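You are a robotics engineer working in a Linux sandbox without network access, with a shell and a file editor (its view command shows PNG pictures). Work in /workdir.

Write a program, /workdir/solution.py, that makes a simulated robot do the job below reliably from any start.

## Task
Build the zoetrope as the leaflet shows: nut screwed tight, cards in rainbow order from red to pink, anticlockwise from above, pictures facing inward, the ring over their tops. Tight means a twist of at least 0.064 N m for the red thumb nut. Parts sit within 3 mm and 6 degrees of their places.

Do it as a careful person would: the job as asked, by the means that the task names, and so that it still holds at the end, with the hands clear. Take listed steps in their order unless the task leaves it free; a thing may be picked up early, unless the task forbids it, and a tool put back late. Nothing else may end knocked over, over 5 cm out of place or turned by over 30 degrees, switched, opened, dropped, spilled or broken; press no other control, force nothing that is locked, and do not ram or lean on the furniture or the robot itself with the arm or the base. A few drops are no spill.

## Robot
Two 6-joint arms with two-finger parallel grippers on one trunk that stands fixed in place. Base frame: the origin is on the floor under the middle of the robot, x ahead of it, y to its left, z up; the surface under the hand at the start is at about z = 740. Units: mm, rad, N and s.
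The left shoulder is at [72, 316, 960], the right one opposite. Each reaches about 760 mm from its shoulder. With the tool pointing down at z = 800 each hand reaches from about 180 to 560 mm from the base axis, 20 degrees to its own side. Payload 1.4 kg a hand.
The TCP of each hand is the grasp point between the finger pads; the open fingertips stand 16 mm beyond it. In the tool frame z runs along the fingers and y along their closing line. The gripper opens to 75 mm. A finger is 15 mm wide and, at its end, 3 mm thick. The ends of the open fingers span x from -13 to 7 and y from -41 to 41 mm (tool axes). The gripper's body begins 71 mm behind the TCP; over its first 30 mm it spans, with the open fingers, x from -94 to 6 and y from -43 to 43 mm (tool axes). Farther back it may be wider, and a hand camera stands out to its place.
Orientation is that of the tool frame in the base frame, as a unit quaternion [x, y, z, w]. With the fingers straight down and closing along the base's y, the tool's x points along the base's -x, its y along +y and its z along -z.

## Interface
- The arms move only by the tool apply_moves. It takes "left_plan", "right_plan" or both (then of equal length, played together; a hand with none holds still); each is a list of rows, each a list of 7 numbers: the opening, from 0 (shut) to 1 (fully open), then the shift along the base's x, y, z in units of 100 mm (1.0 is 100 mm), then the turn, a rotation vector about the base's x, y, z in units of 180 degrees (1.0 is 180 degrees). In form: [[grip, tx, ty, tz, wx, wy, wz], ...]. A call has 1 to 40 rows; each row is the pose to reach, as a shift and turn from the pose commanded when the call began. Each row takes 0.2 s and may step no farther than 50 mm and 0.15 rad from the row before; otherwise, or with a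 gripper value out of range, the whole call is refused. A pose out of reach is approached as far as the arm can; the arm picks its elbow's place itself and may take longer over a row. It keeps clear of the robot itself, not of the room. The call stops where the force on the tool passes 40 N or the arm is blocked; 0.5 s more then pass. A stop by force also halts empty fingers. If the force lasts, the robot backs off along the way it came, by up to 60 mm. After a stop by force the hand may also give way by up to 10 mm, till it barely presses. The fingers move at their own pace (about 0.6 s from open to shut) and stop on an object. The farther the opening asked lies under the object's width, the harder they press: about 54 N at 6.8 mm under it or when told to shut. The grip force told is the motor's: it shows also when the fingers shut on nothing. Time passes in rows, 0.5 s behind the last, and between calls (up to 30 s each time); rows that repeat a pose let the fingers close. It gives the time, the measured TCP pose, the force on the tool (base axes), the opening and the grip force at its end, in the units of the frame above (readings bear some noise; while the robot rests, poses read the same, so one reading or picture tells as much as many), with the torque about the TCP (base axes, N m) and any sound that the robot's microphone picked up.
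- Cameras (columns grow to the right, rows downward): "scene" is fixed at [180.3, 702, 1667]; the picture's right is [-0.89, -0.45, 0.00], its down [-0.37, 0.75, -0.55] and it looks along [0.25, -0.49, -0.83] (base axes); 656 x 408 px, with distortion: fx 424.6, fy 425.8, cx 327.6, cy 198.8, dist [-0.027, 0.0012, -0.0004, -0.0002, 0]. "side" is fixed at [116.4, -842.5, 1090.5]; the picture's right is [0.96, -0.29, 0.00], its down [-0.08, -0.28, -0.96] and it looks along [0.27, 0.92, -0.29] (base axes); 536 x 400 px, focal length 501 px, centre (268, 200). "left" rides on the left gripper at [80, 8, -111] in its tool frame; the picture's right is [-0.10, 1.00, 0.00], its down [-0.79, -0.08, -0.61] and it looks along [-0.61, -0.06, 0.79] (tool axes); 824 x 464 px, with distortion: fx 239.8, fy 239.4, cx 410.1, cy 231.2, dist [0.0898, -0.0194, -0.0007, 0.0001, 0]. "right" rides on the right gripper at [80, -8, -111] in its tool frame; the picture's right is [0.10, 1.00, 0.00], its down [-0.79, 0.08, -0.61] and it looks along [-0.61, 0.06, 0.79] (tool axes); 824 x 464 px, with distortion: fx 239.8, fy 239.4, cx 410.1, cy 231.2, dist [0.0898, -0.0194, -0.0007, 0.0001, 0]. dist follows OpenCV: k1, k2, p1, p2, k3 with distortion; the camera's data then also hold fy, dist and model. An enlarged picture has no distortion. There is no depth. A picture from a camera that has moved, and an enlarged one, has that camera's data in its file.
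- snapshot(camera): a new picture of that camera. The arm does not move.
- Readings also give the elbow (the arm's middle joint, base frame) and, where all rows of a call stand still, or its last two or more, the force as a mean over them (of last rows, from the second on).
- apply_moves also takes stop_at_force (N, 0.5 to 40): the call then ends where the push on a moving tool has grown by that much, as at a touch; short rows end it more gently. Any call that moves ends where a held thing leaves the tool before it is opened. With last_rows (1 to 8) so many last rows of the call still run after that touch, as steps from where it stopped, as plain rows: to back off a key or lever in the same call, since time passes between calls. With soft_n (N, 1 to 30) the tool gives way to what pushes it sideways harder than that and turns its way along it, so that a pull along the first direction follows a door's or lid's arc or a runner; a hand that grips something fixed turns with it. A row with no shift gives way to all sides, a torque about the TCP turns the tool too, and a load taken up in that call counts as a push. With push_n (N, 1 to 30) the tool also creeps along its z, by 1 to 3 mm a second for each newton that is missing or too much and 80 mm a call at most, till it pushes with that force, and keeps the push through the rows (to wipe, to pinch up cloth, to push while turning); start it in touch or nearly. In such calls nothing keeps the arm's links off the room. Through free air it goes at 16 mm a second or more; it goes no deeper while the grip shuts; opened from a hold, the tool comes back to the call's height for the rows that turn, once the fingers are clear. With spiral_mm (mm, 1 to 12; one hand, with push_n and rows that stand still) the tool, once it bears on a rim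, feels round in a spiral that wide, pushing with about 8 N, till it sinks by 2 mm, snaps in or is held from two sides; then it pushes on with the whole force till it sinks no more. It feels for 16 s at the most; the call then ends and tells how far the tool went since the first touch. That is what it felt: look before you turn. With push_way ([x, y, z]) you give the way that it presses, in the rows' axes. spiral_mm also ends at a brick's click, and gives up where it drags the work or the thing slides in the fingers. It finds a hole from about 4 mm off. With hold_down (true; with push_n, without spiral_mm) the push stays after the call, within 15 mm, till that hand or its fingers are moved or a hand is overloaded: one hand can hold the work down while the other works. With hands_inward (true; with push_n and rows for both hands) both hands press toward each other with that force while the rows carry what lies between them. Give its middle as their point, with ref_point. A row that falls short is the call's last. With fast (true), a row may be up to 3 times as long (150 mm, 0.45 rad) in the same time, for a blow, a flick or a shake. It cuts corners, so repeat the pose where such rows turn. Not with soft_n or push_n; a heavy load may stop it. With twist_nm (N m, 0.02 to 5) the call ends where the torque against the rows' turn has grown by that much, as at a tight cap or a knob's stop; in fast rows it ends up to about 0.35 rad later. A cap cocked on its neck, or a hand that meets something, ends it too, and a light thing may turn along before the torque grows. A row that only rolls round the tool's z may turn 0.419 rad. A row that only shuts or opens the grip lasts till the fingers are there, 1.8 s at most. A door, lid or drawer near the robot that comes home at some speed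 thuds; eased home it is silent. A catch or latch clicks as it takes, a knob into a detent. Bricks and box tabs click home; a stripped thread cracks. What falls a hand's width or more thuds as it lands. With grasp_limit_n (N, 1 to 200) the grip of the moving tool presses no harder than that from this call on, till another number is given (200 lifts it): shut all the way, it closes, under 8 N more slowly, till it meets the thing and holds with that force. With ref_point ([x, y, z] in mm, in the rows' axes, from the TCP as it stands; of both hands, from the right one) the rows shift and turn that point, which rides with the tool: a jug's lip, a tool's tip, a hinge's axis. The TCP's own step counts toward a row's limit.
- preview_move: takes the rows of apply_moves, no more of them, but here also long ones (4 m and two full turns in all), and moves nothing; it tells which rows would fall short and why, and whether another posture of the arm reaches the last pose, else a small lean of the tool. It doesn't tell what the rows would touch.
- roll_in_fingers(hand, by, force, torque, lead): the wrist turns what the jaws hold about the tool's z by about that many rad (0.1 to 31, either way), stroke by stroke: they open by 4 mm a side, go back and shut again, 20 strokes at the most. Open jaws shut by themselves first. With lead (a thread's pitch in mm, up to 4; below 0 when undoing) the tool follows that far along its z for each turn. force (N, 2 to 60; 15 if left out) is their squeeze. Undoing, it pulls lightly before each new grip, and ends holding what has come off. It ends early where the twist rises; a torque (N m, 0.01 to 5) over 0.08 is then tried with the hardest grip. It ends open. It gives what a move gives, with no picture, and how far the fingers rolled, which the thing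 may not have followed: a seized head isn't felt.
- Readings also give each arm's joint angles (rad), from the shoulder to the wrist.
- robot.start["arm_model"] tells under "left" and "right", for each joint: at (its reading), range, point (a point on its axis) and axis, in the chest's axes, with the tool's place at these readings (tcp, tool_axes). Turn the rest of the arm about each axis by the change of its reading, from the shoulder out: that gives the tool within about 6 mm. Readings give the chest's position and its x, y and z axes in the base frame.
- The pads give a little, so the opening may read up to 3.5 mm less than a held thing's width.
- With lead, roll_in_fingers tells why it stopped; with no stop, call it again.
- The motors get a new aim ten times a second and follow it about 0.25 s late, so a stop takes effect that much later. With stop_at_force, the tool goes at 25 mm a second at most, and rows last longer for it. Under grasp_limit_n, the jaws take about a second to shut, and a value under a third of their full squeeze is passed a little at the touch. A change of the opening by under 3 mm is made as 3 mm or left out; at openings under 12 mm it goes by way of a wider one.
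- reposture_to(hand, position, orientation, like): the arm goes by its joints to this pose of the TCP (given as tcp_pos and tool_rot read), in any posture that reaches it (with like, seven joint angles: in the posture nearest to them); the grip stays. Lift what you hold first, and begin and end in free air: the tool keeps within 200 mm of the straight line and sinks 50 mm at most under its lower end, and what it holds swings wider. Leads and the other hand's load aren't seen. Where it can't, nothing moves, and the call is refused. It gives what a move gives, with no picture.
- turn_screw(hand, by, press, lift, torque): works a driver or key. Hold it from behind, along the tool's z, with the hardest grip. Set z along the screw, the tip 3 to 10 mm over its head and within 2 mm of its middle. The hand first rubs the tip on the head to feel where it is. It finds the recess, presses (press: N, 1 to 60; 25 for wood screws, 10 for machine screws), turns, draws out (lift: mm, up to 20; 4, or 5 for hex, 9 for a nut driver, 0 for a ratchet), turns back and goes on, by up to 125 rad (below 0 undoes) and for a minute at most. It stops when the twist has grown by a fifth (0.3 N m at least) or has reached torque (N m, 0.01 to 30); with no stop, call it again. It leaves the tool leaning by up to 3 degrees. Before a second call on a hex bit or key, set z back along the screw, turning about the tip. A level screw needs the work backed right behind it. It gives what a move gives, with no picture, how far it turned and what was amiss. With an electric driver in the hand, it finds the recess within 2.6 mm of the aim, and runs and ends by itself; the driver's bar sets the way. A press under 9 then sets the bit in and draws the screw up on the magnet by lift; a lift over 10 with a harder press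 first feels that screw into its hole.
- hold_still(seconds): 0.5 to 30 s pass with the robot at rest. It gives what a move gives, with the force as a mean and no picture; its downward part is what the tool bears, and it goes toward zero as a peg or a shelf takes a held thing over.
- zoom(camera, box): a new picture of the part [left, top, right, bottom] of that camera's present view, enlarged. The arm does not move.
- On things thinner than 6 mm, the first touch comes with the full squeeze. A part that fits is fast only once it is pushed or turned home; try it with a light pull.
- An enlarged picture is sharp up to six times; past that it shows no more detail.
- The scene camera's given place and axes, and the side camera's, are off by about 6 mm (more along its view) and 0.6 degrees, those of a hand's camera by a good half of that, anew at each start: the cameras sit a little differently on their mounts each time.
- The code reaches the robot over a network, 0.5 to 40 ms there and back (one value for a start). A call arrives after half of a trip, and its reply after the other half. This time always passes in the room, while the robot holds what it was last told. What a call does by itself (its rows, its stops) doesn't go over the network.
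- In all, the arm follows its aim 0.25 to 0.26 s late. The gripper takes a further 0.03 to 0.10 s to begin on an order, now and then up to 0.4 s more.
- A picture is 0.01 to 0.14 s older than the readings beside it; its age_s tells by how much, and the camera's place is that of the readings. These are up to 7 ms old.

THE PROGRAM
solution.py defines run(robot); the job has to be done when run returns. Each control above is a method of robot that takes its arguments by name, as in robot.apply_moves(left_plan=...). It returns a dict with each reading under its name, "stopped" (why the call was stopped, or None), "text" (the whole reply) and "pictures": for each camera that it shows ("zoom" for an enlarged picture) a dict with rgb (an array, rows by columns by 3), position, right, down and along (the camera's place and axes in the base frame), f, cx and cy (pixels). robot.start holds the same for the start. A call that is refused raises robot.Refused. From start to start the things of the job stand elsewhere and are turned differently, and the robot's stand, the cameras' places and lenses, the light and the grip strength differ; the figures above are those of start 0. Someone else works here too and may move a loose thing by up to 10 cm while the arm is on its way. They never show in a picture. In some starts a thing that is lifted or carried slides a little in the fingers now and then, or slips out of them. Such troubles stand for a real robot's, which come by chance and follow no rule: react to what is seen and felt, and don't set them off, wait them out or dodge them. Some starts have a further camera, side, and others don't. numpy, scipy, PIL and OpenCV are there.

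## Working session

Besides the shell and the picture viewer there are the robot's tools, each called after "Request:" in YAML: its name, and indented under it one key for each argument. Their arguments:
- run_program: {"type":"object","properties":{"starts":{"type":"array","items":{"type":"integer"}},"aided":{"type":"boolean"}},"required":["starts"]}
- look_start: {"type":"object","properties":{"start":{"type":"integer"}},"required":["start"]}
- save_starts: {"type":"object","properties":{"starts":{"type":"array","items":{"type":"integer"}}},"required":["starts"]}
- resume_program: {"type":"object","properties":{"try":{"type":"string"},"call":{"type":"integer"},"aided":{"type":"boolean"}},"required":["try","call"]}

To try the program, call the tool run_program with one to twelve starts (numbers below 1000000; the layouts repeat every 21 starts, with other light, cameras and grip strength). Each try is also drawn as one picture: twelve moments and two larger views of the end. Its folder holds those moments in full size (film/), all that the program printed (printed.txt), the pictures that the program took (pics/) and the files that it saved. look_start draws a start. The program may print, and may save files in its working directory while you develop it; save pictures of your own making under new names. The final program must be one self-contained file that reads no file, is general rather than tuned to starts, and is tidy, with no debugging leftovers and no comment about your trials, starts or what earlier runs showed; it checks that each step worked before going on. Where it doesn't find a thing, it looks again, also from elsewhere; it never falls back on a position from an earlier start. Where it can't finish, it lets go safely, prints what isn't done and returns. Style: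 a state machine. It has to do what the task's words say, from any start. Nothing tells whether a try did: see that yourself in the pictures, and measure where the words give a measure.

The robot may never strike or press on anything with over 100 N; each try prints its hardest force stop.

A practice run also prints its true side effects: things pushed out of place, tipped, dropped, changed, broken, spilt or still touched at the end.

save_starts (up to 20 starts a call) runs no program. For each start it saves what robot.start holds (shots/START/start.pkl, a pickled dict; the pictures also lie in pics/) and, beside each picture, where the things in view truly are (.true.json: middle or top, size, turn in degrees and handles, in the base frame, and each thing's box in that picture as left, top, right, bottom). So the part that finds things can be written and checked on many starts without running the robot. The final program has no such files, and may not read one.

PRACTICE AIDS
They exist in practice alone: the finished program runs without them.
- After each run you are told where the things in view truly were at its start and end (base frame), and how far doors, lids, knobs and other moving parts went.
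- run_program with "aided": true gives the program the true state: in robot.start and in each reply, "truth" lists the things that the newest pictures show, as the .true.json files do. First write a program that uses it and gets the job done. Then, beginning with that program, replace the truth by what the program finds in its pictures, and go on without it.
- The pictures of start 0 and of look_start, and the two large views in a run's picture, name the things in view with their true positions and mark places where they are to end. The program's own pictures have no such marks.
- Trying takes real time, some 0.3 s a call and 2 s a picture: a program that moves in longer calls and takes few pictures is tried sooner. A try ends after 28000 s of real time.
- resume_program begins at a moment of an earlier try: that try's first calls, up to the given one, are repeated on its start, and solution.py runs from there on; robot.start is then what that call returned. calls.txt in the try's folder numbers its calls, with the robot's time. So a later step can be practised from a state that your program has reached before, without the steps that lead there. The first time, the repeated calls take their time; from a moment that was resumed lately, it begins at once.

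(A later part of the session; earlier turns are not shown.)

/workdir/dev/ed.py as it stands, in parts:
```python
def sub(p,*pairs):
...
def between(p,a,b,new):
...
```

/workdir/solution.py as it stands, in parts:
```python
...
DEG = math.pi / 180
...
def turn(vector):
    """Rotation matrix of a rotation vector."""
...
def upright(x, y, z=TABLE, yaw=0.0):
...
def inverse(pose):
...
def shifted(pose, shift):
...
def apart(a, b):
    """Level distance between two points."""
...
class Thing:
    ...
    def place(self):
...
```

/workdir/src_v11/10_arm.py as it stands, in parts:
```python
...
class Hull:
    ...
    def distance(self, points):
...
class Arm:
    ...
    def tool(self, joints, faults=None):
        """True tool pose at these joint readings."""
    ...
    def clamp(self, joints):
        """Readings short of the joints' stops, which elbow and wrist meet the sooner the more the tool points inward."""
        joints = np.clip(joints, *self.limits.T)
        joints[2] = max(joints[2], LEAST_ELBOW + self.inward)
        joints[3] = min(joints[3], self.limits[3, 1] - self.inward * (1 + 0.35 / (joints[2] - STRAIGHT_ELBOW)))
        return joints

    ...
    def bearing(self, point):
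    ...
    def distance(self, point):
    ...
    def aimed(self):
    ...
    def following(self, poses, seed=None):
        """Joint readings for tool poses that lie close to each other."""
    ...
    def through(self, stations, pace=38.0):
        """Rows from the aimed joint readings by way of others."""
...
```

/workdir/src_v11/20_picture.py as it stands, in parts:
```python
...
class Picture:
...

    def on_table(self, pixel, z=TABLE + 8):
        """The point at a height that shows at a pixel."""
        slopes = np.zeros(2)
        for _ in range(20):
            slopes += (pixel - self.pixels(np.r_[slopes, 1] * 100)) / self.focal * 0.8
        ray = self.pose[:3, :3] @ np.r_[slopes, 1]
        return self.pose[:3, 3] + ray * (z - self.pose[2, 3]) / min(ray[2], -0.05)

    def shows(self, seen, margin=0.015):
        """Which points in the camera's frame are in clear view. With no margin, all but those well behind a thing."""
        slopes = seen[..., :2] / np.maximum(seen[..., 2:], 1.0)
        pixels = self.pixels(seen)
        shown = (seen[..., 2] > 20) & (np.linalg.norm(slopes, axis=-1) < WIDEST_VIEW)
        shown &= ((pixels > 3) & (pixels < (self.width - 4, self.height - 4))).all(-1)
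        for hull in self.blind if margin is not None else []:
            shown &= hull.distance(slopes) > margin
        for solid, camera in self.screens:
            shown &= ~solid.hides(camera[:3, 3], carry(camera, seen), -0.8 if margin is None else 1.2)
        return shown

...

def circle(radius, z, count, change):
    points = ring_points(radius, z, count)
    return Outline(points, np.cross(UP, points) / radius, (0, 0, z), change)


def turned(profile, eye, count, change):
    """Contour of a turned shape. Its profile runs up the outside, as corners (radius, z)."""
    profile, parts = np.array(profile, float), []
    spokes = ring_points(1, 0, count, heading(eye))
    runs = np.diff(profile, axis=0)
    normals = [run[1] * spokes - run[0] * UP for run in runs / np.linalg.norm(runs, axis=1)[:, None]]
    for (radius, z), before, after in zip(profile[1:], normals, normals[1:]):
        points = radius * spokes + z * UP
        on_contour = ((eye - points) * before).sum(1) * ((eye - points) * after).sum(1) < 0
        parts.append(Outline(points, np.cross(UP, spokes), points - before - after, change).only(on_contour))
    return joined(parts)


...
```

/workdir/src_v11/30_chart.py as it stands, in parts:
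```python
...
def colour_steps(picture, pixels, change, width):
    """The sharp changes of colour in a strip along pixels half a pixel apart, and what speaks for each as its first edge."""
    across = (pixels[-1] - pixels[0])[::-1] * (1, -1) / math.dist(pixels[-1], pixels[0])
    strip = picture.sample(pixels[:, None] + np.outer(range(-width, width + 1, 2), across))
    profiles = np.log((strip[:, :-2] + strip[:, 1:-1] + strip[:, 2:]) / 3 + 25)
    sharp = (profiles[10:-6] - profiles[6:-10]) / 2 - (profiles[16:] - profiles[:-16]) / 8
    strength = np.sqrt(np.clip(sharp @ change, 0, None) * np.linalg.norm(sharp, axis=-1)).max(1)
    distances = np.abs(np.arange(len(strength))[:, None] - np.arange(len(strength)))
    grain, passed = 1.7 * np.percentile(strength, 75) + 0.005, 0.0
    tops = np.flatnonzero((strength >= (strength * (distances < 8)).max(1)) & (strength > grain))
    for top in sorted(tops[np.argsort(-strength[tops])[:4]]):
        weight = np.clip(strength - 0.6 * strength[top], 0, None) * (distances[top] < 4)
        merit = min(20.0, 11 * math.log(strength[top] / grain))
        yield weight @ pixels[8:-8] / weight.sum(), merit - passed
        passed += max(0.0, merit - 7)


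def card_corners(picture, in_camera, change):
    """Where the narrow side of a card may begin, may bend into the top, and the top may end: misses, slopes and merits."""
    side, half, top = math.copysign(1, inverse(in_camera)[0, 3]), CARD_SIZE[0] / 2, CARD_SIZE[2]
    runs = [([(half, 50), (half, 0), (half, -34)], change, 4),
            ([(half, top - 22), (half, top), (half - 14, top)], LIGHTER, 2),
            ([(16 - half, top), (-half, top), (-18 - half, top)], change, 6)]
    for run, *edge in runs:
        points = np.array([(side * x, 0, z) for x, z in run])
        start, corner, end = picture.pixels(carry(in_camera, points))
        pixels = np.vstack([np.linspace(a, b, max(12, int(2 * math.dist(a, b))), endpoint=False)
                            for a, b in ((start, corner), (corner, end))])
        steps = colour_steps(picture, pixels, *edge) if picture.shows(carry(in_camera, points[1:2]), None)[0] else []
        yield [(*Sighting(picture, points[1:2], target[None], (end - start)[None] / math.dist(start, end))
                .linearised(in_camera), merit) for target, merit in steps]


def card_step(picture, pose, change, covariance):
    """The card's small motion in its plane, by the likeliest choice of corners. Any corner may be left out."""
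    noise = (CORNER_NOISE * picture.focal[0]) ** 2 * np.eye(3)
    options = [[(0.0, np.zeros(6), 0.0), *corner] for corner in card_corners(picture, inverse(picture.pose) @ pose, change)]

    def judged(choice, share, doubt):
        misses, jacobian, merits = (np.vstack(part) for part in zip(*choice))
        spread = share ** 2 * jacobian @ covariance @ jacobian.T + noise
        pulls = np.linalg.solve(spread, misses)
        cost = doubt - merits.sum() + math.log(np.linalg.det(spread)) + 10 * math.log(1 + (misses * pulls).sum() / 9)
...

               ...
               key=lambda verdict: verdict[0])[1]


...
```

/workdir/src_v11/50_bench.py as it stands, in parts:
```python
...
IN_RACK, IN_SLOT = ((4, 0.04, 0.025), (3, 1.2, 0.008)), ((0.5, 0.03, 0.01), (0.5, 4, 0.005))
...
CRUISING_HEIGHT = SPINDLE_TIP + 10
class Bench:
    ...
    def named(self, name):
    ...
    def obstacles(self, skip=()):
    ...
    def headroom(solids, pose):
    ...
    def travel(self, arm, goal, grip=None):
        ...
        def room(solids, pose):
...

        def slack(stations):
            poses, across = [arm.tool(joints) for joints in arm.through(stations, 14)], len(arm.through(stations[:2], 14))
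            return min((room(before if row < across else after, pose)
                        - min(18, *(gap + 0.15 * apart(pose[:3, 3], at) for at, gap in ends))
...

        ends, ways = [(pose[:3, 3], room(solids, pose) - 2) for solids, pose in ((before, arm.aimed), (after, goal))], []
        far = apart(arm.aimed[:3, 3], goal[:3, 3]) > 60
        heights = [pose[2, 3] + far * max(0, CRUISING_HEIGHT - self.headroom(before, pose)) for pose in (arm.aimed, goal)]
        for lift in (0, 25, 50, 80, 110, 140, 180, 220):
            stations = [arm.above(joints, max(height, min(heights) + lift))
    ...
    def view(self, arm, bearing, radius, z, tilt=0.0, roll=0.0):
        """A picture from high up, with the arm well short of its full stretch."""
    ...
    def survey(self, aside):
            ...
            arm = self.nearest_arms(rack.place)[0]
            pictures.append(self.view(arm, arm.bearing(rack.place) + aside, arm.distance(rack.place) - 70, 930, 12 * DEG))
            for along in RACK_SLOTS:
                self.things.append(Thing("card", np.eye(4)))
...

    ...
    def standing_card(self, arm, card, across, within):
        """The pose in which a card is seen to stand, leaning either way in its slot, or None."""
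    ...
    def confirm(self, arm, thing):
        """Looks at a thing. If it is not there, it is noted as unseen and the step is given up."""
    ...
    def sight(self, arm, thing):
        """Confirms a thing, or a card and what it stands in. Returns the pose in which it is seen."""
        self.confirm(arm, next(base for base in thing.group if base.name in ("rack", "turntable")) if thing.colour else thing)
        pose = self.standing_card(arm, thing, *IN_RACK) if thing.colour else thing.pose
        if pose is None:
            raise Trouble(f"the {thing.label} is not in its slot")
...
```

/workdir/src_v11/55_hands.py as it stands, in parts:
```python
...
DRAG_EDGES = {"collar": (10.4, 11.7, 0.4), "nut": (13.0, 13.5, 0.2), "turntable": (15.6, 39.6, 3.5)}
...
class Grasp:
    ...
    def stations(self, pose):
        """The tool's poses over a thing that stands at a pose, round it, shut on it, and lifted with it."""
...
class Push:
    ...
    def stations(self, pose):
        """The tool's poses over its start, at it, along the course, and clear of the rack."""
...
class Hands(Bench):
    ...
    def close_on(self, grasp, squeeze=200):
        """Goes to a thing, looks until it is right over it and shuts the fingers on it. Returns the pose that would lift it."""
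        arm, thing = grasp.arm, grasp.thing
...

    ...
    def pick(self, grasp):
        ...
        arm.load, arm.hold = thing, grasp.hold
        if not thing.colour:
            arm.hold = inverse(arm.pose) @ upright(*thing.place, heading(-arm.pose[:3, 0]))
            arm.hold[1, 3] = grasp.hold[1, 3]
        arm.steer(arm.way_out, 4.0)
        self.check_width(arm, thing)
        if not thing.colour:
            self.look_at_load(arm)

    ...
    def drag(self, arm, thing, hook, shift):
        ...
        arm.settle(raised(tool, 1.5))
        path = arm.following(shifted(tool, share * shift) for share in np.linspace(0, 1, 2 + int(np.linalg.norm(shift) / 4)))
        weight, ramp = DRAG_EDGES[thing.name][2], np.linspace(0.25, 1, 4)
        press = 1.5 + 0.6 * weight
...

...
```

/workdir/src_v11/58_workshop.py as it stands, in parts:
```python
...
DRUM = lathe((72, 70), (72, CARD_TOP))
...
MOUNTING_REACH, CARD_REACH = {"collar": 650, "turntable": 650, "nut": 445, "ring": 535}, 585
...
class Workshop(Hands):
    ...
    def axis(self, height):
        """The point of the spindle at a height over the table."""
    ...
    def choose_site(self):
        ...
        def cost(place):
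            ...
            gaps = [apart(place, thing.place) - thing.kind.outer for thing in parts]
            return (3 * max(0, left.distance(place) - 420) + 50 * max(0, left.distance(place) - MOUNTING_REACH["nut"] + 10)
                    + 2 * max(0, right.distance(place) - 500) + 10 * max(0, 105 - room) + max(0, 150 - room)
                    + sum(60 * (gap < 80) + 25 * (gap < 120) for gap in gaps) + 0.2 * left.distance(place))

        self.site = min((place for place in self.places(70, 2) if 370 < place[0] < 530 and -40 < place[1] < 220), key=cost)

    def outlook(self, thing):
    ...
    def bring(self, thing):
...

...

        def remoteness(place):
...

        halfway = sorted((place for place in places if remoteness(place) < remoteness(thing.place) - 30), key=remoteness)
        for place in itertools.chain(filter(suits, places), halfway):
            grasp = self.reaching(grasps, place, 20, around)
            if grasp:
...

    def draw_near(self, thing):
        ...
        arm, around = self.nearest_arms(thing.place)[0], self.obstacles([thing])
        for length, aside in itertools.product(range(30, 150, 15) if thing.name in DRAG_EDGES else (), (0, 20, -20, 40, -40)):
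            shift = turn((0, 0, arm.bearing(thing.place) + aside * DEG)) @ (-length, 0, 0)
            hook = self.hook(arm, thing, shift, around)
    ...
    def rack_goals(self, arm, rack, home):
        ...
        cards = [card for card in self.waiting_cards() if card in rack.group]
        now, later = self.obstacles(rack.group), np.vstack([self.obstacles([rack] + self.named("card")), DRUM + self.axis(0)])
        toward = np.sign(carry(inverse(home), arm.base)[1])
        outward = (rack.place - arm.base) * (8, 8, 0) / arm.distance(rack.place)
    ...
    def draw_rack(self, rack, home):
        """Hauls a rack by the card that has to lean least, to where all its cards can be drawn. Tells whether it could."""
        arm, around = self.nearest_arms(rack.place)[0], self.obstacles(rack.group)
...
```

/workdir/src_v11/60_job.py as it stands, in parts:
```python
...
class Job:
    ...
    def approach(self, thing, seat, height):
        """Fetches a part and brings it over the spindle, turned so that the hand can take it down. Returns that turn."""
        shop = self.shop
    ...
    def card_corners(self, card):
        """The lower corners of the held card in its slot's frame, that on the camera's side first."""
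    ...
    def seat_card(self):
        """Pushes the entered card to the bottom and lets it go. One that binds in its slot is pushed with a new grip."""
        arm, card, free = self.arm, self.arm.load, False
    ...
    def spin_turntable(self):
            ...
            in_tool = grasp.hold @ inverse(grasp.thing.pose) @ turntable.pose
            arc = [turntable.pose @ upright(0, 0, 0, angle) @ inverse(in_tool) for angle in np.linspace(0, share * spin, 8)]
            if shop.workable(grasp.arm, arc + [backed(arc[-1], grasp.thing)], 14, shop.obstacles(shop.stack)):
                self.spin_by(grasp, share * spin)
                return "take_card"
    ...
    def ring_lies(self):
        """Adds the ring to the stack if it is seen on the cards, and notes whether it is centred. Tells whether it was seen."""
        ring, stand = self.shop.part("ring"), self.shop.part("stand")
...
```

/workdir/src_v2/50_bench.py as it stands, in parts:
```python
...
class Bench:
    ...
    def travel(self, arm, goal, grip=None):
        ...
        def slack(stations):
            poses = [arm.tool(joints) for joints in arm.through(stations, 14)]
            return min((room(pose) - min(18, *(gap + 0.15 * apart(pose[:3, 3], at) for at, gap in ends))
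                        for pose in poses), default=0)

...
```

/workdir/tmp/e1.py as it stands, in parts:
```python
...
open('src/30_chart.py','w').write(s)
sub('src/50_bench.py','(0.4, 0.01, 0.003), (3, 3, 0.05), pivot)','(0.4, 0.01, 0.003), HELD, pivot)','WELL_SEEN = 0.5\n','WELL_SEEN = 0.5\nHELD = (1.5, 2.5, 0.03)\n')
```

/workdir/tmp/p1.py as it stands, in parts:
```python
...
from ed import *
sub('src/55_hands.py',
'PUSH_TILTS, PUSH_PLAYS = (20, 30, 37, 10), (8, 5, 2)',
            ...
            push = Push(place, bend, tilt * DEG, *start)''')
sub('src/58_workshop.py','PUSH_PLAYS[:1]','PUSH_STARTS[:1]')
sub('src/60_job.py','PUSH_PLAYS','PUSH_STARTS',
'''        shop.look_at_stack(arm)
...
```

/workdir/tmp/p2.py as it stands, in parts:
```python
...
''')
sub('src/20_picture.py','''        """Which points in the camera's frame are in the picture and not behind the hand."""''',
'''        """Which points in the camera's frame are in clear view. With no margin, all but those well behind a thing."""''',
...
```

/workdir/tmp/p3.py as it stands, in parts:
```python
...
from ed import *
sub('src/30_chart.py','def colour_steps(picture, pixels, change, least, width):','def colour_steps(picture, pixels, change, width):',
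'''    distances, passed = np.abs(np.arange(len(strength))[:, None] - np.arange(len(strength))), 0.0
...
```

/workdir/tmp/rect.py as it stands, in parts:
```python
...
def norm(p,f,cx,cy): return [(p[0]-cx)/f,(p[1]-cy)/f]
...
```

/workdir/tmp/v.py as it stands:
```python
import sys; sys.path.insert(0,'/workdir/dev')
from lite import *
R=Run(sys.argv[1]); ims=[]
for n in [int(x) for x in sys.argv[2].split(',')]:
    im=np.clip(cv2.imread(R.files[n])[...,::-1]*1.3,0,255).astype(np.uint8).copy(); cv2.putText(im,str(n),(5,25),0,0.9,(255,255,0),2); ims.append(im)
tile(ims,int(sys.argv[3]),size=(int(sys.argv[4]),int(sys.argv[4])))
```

```bash
cd /workdir && grep -n "on_table\|circle(" dev/rec.py dev/main.py dev/fake.py dev/audit.py dev/replay.py dev/lite.py tmp/v.py 2>/dev/null; cat dev/ed.py; cat dev/main.py; cat dev/rec.py; cat dev/audit.py
```

```text
def sub(p,*pairs):
    p='/workdir/'+p
    s=open(p).read()
    for a,b in zip(pairs[::2],pairs[1::2]):
        assert s.count(a)==1,(p,a,s.count(a))
        s=s.replace(a,b)
    open(p,'w').write(s)
def between(p,a,b,new):
    p='/workdir/'+p
    s=open(p).read(); assert s.count(a)==1,(a,s.count(a)); i=s.index(a); j=s.index(b,i+len(a)) if b else len(s)
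    open(p,'w').write(s[:i]+new+s[j:])

# ---- development driver
import time as _time, sys as _sys
STOP_AT=None; EXPERIMENT=None
def _instrument(robot):
    fi=Fit.__init__
    def fit(s,picture,guess,outlines,spread,reach,*a,**k):
        fi(s,picture,guess,outlines,spread,reach,*a,**k)
        who=_sys._getframe(1).f_code.co_name
        if who in('fit_card','fitted'): return
        if who=='<genexpr>': who='look_at_load'
        if who in('fit_slots',): return print('   [%d] fit slots share %.2f at'%(robot.n,s.share),s.pose[:3,3],'yaw %.1f'%(heading(s.pose[:3,0])/DEG))
        print('   [%d] fit %s %s step'%(robot.n,who,getattr(outlines,'__qualname__','').split('_')[0]),s.step[:3],s.step[3:]/DEG,'share %.2f'%s.share,'at',s.pose[:3,3])
    Fit.__init__=fit
    fc=fit_card
    def card(picture,c,guesses,*a):
        r=fc(picture,c,guesses,*a); pose,share,guess=r.pose,r.share,guesses[0]; d=difference(np.eye(4),inverse(guess@frame(a[2]))@pose@frame(a[2]))
        print('   [%d] fit %s %s step'%(robot.n,_sys._getframe(1).f_code.co_name,c.colour),d[:3],d[3:]/DEG,'share %.2f'%share)
        return r
    globals()['fit_card']=card
    def d(x):
        if isinstance(x,(bool,np.bool_,str)): return str(x)
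        if isinstance(x,Thing): return x.label
        if isinstance(x,Arm): return x.name
        if isinstance(x,Push): return 'bend%.0f tilt%.0f play%.0f aside%.0f'%(x.bend/DEG,x.tilt/DEG,x.play,x.aside)
        if isinstance(x,Grasp): return '%s %s tilt%.0f lean%.0f'%(x.arm.name,x.thing.label,math.acos(min(1,-x.hold[2,2]))/DEG,x.lean/DEG)
        if isinstance(x,np.ndarray) and x.shape==(4,4): return 'tilt%.0f'%(math.acos(min(1,-x[2,2]))/DEG) if x[2,2]<0 else 'pose'
        return str(np.round(x,2)) if x is not None and np.size(x)<7 else str(x) if x is None else ''
    def trace(cls,name,head=True):
        f=getattr(cls,name)
        def g(s,*a,**k):
            if head: print(' [%d t=%.0f] %s('%(robot.n,robot.t,name)+', '.join(d(x) for x in a)+')')
            r=f(s,*a,**k)
            arm=getattr(s,'arm',None)
            if isinstance(r,(bool,np.bool_,float)) or name in('touch_down','ring_miss','card_corners','hover'):
                print('  [%d] %s ->'%(robot.n,name),d(r if not isinstance(r,np.ndarray) else r.ravel()),'lag',difference(arm.aimed,arm.pose)[:3] if arm else '')
            return r
        setattr(cls,name,g)
    for n in('regrip','pick','put','drag','find_again','bring','haul','push'): trace(Workshop,n)
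    for n in('hover','aim_card','spin_by'): trace(Job,n)
    for n in('lift_card','let_down','take_in','nut_height','stroke','enter_slot','ring_miss','thread_holds','touch_down','card_corners'): trace(Job,n,False)
    def state(name):
        f=getattr(Job,name)
        def g(s):
            t=_time.process_time()
            try: r=f(s)
            except Trouble:
                print('!! TROUBLE at call',robot.n); raise
            except ValueError:
                import traceback
                print('!! VALUEERROR at call',robot.n,traceback.format_exc()); raise
            s.state=r; checkpoint(robot,s,'next: %s (cpu %.0f)'%(r,_time.process_time()-t))
            if name=='survey':
                for x in s.shop.things: print('   ',x.label,x.place)
            return 'done' if r==STOP_AT else r
        setattr(Job,name,g)
    for n in 'survey recover find_part check_part place_stand mount_collar mount_turntable start_nut reach_nut tighten_nut take_card regrip_card seat_card insert_card spin_turntable haul_rack return_rack fit_ring lift_ring'.split(): state(n)
def run(robot):
    robot=Recorder(robot,CHECKPOINT[0] if CHECKPOINT else 0)
    _instrument(robot)
    job=thaw(CHECKPOINT[1],robot) if CHECKPOINT else Job(robot)
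    try:
        job.run()
        if EXPERIMENT: EXPERIMENT(job,robot)
    except Exception:
        import traceback
        tb=traceback.format_exc(); print(' '+tb); _bi.print('CRASH', ' | '.join(l.strip() for l in tb.split('\n')[-5:] if l.strip(' ~^'))[:300])
    finally: robot.dump()


# ---- development recorder
import pickle as _pk, base64 as _b64, zlib as _zl, io as _io
np.set_printoptions(precision=2, suppress=True, linewidth=170)
import builtins as _bi
_TR=[]
def print(*a,loud=False,**k):
    line=' '.join(str(x) for x in a)
    if not _TR: _TR.append(open('trace.txt','w'))
    _TR[0].write(line+'\n'); _TR[0].flush()
    if loud or not line.startswith((' ','==','!!')): _bi.print(line[:170])
class Recorder:
    def __init__(s,robot,n=0):
        s._r=robot; s.start=robot.start; s.Refused=robot.Refused; s.log=[]; s.n=n; s.truth=[]; s.t=0; s.note(robot.start)
    def note(s,r):
        if r.get('truth'): s.truth=r['truth']
    def __getattr__(s,name):
        if name.startswith('__'): raise AttributeError(name)
        f=getattr(s._r,name)
        def call(**kw):
            r=f(**kw); s.n+=1; s.note(r)
            if r.get('stopped'):
                print('   [call %d] STOPPED'%s.n,r['stopped'])
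                pass
            extra=[l for l in r.get('text','').split('\n') if name not in('zoom','snapshot') and not l.startswith(('left_','right_','t:','chest','stopped in row','stops so far','left joints allow','right joints allow'))]
            if extra: print('   [call %d %s]'%(s.n,name),' / '.join(extra)[:400])
            s.log.append((name,kw,{k:(v if k!='pictures' else {c:{a:b for a,b in p.items() if a!='rgb'} for c,p in v.items()}) for k,v in r.items()}))
            if 't' in r: s.t=r['t']
            return r
        return call
    def dump(s):
        _pk.dump(({k:v for k,v in s.start.items()},s.log),open('calls.pkl','wb'))
def _classes():
    return {k:v for k,v in globals().items() if isinstance(v,type)}
def freeze(obj):
    """plain-data copy of the program's objects"""
    memo={}; C={v:k for k,v in _classes().items()}
    def go(o):
        if isinstance(o,Recorder): return ('#robot',)
        if isinstance(o,Kind): return ('#kind',[k for k,v in KINDS.items() if v is o][0])
        if type(o) in C:
            if id(o) in memo: return ('#ref',id(o))
            memo[id(o)]=1
            return ('#obj',id(o),C[type(o)],{k:go(v) for k,v in o.__dict__.items() if k not in('image','reply','blind','screens') and not callable(v)})
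        if isinstance(o,(list,tuple,set)): return ('#seq',type(o).__name__,[go(v) for v in o])
        if isinstance(o,collections.Counter): return ('#val',o)
        if isinstance(o,dict): return ('#dict',[(go(k),go(v)) for k,v in o.items()])
        return ('#val',o)
    return _pk.dumps(go(obj))
def thaw(blob,robot):
    memo={}; C=_classes()
    def go(t):
        if t[0]=='#robot': return robot
        if t[0]=='#kind': return KINDS[t[1]]
        if t[0]=='#ref': return memo[t[1]]
        if t[0]=='#obj':
            o=memo[t[1]]=C[t[2]].__new__(C[t[2]])
            for k,v in t[3].items(): setattr(o,k,go(v))
            if t[2]=='Arm' and 'inward' not in t[3]: o.note_pitch(); o.limits[2,0]=0.06
            if t[2]=='Arm' and 'firm' not in t[3]: o.firm=True
            return o
        if t[0]=='#seq': return {'list':list,'tuple':tuple,'set':set}[t[1]](go(v) for v in t[2])
        if t[0]=='#dict': return {go(k):go(v) for k,v in t[1]}
        return t[1]
    return go(_pk.loads(blob))
def checkpoint(robot,obj,label):
    open('ck_%04d.pkl'%robot.n,'wb').write(freeze(obj)); print('== checkpoint %d t=%.0f %s'%(robot.n,robot.t,label))
CHECKPOINT=None
STRICT=False
import re,glob,sys,collections,numpy as np
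np.set_printoptions(precision=2,suppress=True,linewidth=200)
D=collections.defaultdict(list)
for f in sorted(sum((glob.glob('/workdir/runs/%s_*/trace.txt'%a) for a in sys.argv[1:]),[])):
    run=f.split('/')[-2][1:].replace('start','')
    L=open(f).read().split('\n')
    for i,l in enumerate(L):
        if 'TROUBLE' in l and 'start_nut' in L[i+1]: break
        m=re.match(r'\s+\[(\d+)\] fit (\w+) (\w+) step \[(.*?)\] \[(.*?)\] share ([\d.]+)',l)
        if m:
            k=m[2]+' '+('card' if m[3] in 'red orange yellow green teal blue purple pink'.split() else m[3])
            D[k].append((float(m[6]),run+':'+m[1],np.array(m[4].split(),float)))
        m=re.match(r'\s+\[(\d+)\] (let_down|nut_height|touch_down|ring_miss|aim_card) -> (.*?) lag \[(.*)\]',l)
        if m: D['*'+m[2]].append((m[3],run+':'+m[1],np.array(m[4].split(),float),L[i+1]))
for k in sorted(D):
    if k[0]!='*':
        v=sorted(D[k],key=lambda x:x[0]); z=np.array([x[2] for x in v if x[0]>0.5])
        print(k,len(v),' '.join('%.2f(%s)'%x[:2] for x in v[:9]),'| step z',z[:,2].min(),z[:,2].max())
print('let_down',[(x[0],x[1],x[2][2]) for x in D['*let_down'] if x[0]!='True' or x[2][2]>2])
print('aim',[(x[0],x[1],x[2][2]) for x in D['*aim_card'] if x[0]!='True' or x[2][2]>1.2])
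for x in D['*ring_miss']: print(x[1],x[0],x[2][2],'<<' if 'take_in' in x[3] else '')
```

```bash
cd /workdir && cp solution.py tmp/final_before.py && cat > tmp/tidy1.py <<'EOF'
import sys; sys.path.insert(0,'dev')
from ed import sub, between
between('src/20_picture.py','    def on_table(','    def shows(','')
between('src/20_picture.py','def circle(','def turned(','')
sub('src/10_arm.py',
 '"""Readings short of the joints\' stops, which elbow and wrist meet the sooner the more the tool points inward."""',
 '"""Readings short of the joints\' stops. The more the tool points inward, the sooner these are met."""')
sub('src/30_chart.py',
 '"""The sharp changes of colour in a strip along pixels half a pixel apart, and what speaks for each as its first edge."""',
 '"""Sharp changes of colour along a strip, sampled every half pixel, each with its merit as the first edge."""',
 '"""Where the narrow side of a card may begin, may bend into the top, and the top may end: misses, slopes and merits."""',
 '"""Candidates (misses, slopes, merit) for the three corners of a card\'s narrow side and top."""',
 '''    options = [[(0.0, np.zeros(6), 0.0), *corner] for corner in card_corners(picture, inverse(picture.pose) @ pose, change)]''',
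 '''    options = [[(0.0, np.zeros(6), 0.0), *corner]
               for corner in card_corners(picture, inverse(picture.pose) @ pose, change)]''')
sub('src/50_bench.py',
 '''            poses, across = [arm.tool(joints) for joints in arm.through(stations, 14)], len(arm.through(stations[:2], 14))
''','''            poses = [arm.tool(joints) for joints in arm.through(stations, 14)]
            across = len(arm.through(stations[:2], 14))
''',
 '''        ends, ways = [(pose[:3, 3], room(solids, pose) - 2) for solids, pose in ((before, arm.aimed), (after, goal))], []
        far = apart(arm.aimed[:3, 3], goal[:3, 3]) > 60
        heights = [pose[2, 3] + far * max(0, CRUISING_HEIGHT - self.headroom(before, pose)) for pose in (arm.aimed, goal)]
''','''        ends = [(pose[:3, 3], room(solids, pose) - 2) for solids, pose in ((before, arm.aimed), (after, goal))]
        far, ways = apart(arm.aimed[:3, 3], goal[:3, 3]) > 60, []
        heights = [pose[2, 3] + far * max(0, CRUISING_HEIGHT - self.headroom(before, pose))
                   for pose in (arm.aimed, goal)]
''',
 '''            pictures.append(self.view(arm, arm.bearing(rack.place) + aside, arm.distance(rack.place) - 70, 930, 12 * DEG))
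''','''            bearing, radius = arm.bearing(rack.place) + aside, arm.distance(rack.place) - 70
            pictures.append(self.view(arm, bearing, radius, 930, 12 * DEG))
''',
 '''        self.confirm(arm, next(base for base in thing.group if base.name in ("rack", "turntable")) if thing.colour else thing)
        pose = self.standing_card(arm, thing, *IN_RACK) if thing.colour else thing.pose
''','''        if not thing.colour:
            self.confirm(arm, thing)
            return thing.pose
        self.confirm(arm, next(base for base in thing.group if base.name in ("rack", "turntable")))
        pose = self.standing_card(arm, thing, *IN_RACK)
''')
sub('src/55_hands.py',
 '"""Goes to a thing, looks until it is right over it and shuts the fingers on it. Returns the pose that would lift it."""',
 '"""Goes to a thing, looks until it is right over it and grips it. Returns the pose that would lift it."""',
 '''        path = arm.following(shifted(tool, share * shift) for share in np.linspace(0, 1, 2 + int(np.linalg.norm(shift) / 4)))
''','''        shares = np.linspace(0, 1, 2 + int(np.linalg.norm(shift) / 4))
        path = arm.following(shifted(tool, share * shift) for share in shares)
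''')
sub('src/58_workshop.py',
 '''            return (3 * max(0, left.distance(place) - 420) + 50 * max(0, left.distance(place) - MOUNTING_REACH["nut"] + 10)
                    + 2 * max(0, right.distance(place) - 500) + 10 * max(0, 105 - room) + max(0, 150 - room)
                    + sum(60 * (gap < 80) + 25 * (gap < 120) for gap in gaps) + 0.2 * left.distance(place))

        self.site = min((place for place in self.places(70, 2) if 370 < place[0] < 530 and -40 < place[1] < 220), key=cost)
''','''            reach = left.distance(place)
            return (3 * max(0, reach - 420) + 50 * max(0, reach - MOUNTING_REACH["nut"] + 10)
                    + 2 * max(0, right.distance(place) - 500) + 10 * max(0, 105 - room) + max(0, 150 - room)
                    + sum(60 * (gap < 80) + 25 * (gap < 120) for gap in gaps) + 0.2 * reach)

        places = [place for place in self.places(70, 2) if 370 < place[0] < 530 and -40 < place[1] < 220]
        self.site = min(places, key=cost)
''',
 '''        halfway = sorted((place for place in places if remoteness(place) < remoteness(thing.place) - 30), key=remoteness)
''','''        halfway = sorted((place for place in places if remoteness(place) < remoteness(thing.place) - 30),
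                         key=remoteness)
''',
 '''        for length, aside in itertools.product(range(30, 150, 15) if thing.name in DRAG_EDGES else (), (0, 20, -20, 40, -40)):
''','''        lengths = range(30, 150, 15) if thing.name in DRAG_EDGES else ()
        for length, aside in itertools.product(lengths, (0, 20, -20, 40, -40)):
''',
 '''        now, later = self.obstacles(rack.group), np.vstack([self.obstacles([rack] + self.named("card")), DRUM + self.axis(0)])
''','''        now = self.obstacles(rack.group)
        later = np.vstack([self.obstacles([rack] + self.named("card")), DRUM + self.axis(0)])
''',
 '"""Hauls a rack by the card that has to lean least, to where all its cards can be drawn. Tells whether it could."""',
 '"""Hauls a rack, by the card that leans least, to where all its cards can be drawn. Tells whether it could."""')
sub('src/60_job.py',
 '"""Fetches a part and brings it over the spindle, turned so that the hand can take it down. Returns that turn."""',
 '"""Brings a part over the spindle, turned so that the hand can take it down. Returns that turn."""',
 '"""Pushes the entered card to the bottom and lets it go. One that binds in its slot is pushed with a new grip."""',
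 '"""Pushes the entered card to the bottom and lets it go. One that binds is pushed with a new grip."""',
 '''            arc = [turntable.pose @ upright(0, 0, 0, angle) @ inverse(in_tool) for angle in np.linspace(0, share * spin, 8)]
''','''            arc = [turntable.pose @ upright(0, 0, 0, angle) @ inverse(in_tool)
                   for angle in np.linspace(0, share * spin, 8)]
''',
 '"""Adds the ring to the stack if it is seen on the cards, and notes whether it is centred. Tells whether it was seen."""',
 '"""Adds the ring to the stack if it is seen on the cards, and notes if it is centred. Tells whether it was."""')
EOF
python3 tmp/tidy1.py && python3 dev/final.py && python3 tmp/unused.py; diff tmp/final_before.py solution.py | head -150; (time python3 -u dev/fake.py 0 -q) 2>&1 | tail -8
```

```text
2760 lines
267c267
<         """Readings short of the joints' stops, which elbow and wrist meet the sooner the more the tool points inward."""
---
>         """Readings short of the joints' stops. The more the tool points inward, the sooner these are met."""
539,546d538
<     def on_table(self, pixel, z=TABLE + 8):
<         """The point at a height that shows at a pixel."""
<         slopes = np.zeros(2)
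<         for _ in range(20):
<             slopes += (pixel - self.pixels(np.r_[slopes, 1] * 100)) / self.focal * 0.8
<         ray = self.pose[:3, :3] @ np.r_[slopes, 1]
<         return self.pose[:3, 3] + ray * (z - self.pose[2, 3]) / min(ray[2], -0.05)
< 
616,620d607
< def circle(radius, z, count, change):
<     points = ring_points(radius, z, count)
<     return Outline(points, np.cross(UP, points) / radius, (0, 0, z), change)
< 
< 
1064c1051
<     """The sharp changes of colour in a strip along pixels half a pixel apart, and what speaks for each as its first edge."""
---
>     """Sharp changes of colour along a strip, sampled every half pixel, each with its merit as the first edge."""
1081c1068
<     """Where the narrow side of a card may begin, may bend into the top, and the top may end: misses, slopes and merits."""
---
>     """Candidates (misses, slopes, merit) for the three corners of a card's narrow side and top."""
1099c1086,1087
<     options = [[(0.0, np.zeros(6), 0.0), *corner] for corner in card_corners(picture, inverse(picture.pose) @ pose, change)]
---
>     options = [[(0.0, np.zeros(6), 0.0), *corner]
>                for corner in card_corners(picture, inverse(picture.pose) @ pose, change)]
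1338c1326,1327
<             poses, across = [arm.tool(joints) for joints in arm.through(stations, 14)], len(arm.through(stations[:2], 14))
---
>             poses = [arm.tool(joints) for joints in arm.through(stations, 14)]
>             across = len(arm.through(stations[:2], 14))
1343,1345c1332,1335
<         ends, ways = [(pose[:3, 3], room(solids, pose) - 2) for solids, pose in ((before, arm.aimed), (after, goal))], []
<         far = apart(arm.aimed[:3, 3], goal[:3, 3]) > 60
<         heights = [pose[2, 3] + far * max(0, CRUISING_HEIGHT - self.headroom(before, pose)) for pose in (arm.aimed, goal)]
---
>         ends = [(pose[:3, 3], room(solids, pose) - 2) for solids, pose in ((before, arm.aimed), (after, goal))]
>         far, ways = apart(arm.aimed[:3, 3], goal[:3, 3]) > 60, []
>         heights = [pose[2, 3] + far * max(0, CRUISING_HEIGHT - self.headroom(before, pose))
>                    for pose in (arm.aimed, goal)]
1394c1384,1385
<             pictures.append(self.view(arm, arm.bearing(rack.place) + aside, arm.distance(rack.place) - 70, 930, 12 * DEG))
---
>             bearing, radius = arm.bearing(rack.place) + aside, arm.distance(rack.place) - 70
>             pictures.append(self.view(arm, bearing, radius, 930, 12 * DEG))
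1545,1546c1536,1540
<         self.confirm(arm, next(base for base in thing.group if base.name in ("rack", "turntable")) if thing.colour else thing)
<         pose = self.standing_card(arm, thing, *IN_RACK) if thing.colour else thing.pose
---
>         if not thing.colour:
>             self.confirm(arm, thing)
>             return thing.pose
>         self.confirm(arm, next(base for base in thing.group if base.name in ("rack", "turntable")))
>         pose = self.standing_card(arm, thing, *IN_RACK)
1716c1710
<         """Goes to a thing, looks until it is right over it and shuts the fingers on it. Returns the pose that would lift it."""
---
>         """Goes to a thing, looks until it is right over it and grips it. Returns the pose that would lift it."""
1821c1815,1816
<         path = arm.following(shifted(tool, share * shift) for share in np.linspace(0, 1, 2 + int(np.linalg.norm(shift) / 4)))
---
>         shares = np.linspace(0, 1, 2 + int(np.linalg.norm(shift) / 4))
>         path = arm.following(shifted(tool, share * shift) for share in shares)
1952c1947,1948
<             return (3 * max(0, left.distance(place) - 420) + 50 * max(0, left.distance(place) - MOUNTING_REACH["nut"] + 10)
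---
>             reach = left.distance(place)
>             return (3 * max(0, reach - 420) + 50 * max(0, reach - MOUNTING_REACH["nut"] + 10)
1954c1950
<                     + sum(60 * (gap < 80) + 25 * (gap < 120) for gap in gaps) + 0.2 * left.distance(place))
---
>                     + sum(60 * (gap < 80) + 25 * (gap < 120) for gap in gaps) + 0.2 * reach)
1956c1952,1953
<         self.site = min((place for place in self.places(70, 2) if 370 < place[0] < 530 and -40 < place[1] < 220), key=cost)
---
>         places = [place for place in self.places(70, 2) if 370 < place[0] < 530 and -40 < place[1] < 220]
>         self.site = min(places, key=cost)
2023c2020,2021
<         halfway = sorted((place for place in places if remoteness(place) < remoteness(thing.place) - 30), key=remoteness)
---
>         halfway = sorted((place for place in places if remoteness(place) < remoteness(thing.place) - 30),
>                          key=remoteness)
2034c2032,2033
<         for length, aside in itertools.product(range(30, 150, 15) if thing.name in DRAG_EDGES else (), (0, 20, -20, 40, -40)):
---
>         lengths = range(30, 150, 15) if thing.name in DRAG_EDGES else ()
>         for length, aside in itertools.product(lengths, (0, 20, -20, 40, -40)):
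2091c2090,2091
<         now, later = self.obstacles(rack.group), np.vstack([self.obstacles([rack] + self.named("card")), DRUM + self.axis(0)])
---
>         now = self.obstacles(rack.group)
>         later = np.vstack([self.obstacles([rack] + self.named("card")), DRUM + self.axis(0)])
2108c2108
<         """Hauls a rack by the card that has to lean least, to where all its cards can be drawn. Tells whether it could."""
---
>         """Hauls a rack, by the card that leans least, to where all its cards can be drawn. Tells whether it could."""
2334c2334
<         """Fetches a part and brings it over the spindle, turned so that the hand can take it down. Returns that turn."""
---
>         """Brings a part over the spindle, turned so that the hand can take it down. Returns that turn."""
2596c2596
<         """Pushes the entered card to the bottom and lets it go. One that binds in its slot is pushed with a new grip."""
---
>         """Pushes the entered card to the bottom and lets it go. One that binds is pushed with a new grip."""
2635c2635,2636
<             arc = [turntable.pose @ upright(0, 0, 0, angle) @ inverse(in_tool) for angle in np.linspace(0, share * spin, 8)]
---
>             arc = [turntable.pose @ upright(0, 0, 0, angle) @ inverse(in_tool)
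>                    for angle in np.linspace(0, share * spin, 8)]
2736c2737
<         """Adds the ring to the stack if it is seen on the cards, and notes whether it is centred. Tells whether it was seen."""
---
>         """Adds the ring to the stack if it is seen on the cards, and notes if it is centred. Tells whether it was."""
0 OK 19s cpu, 233 calls 597s: 

real	0m19.661s
user	0m19.512s
sys	0m0.124s
```

```bash
cd /workdir && cp -r src src_v12 && cp solution.py tmp/final_v12.py && df -h /workdir | tail -1
```

```text
/dev/vda        252G  6.9G   75G   9% /
```

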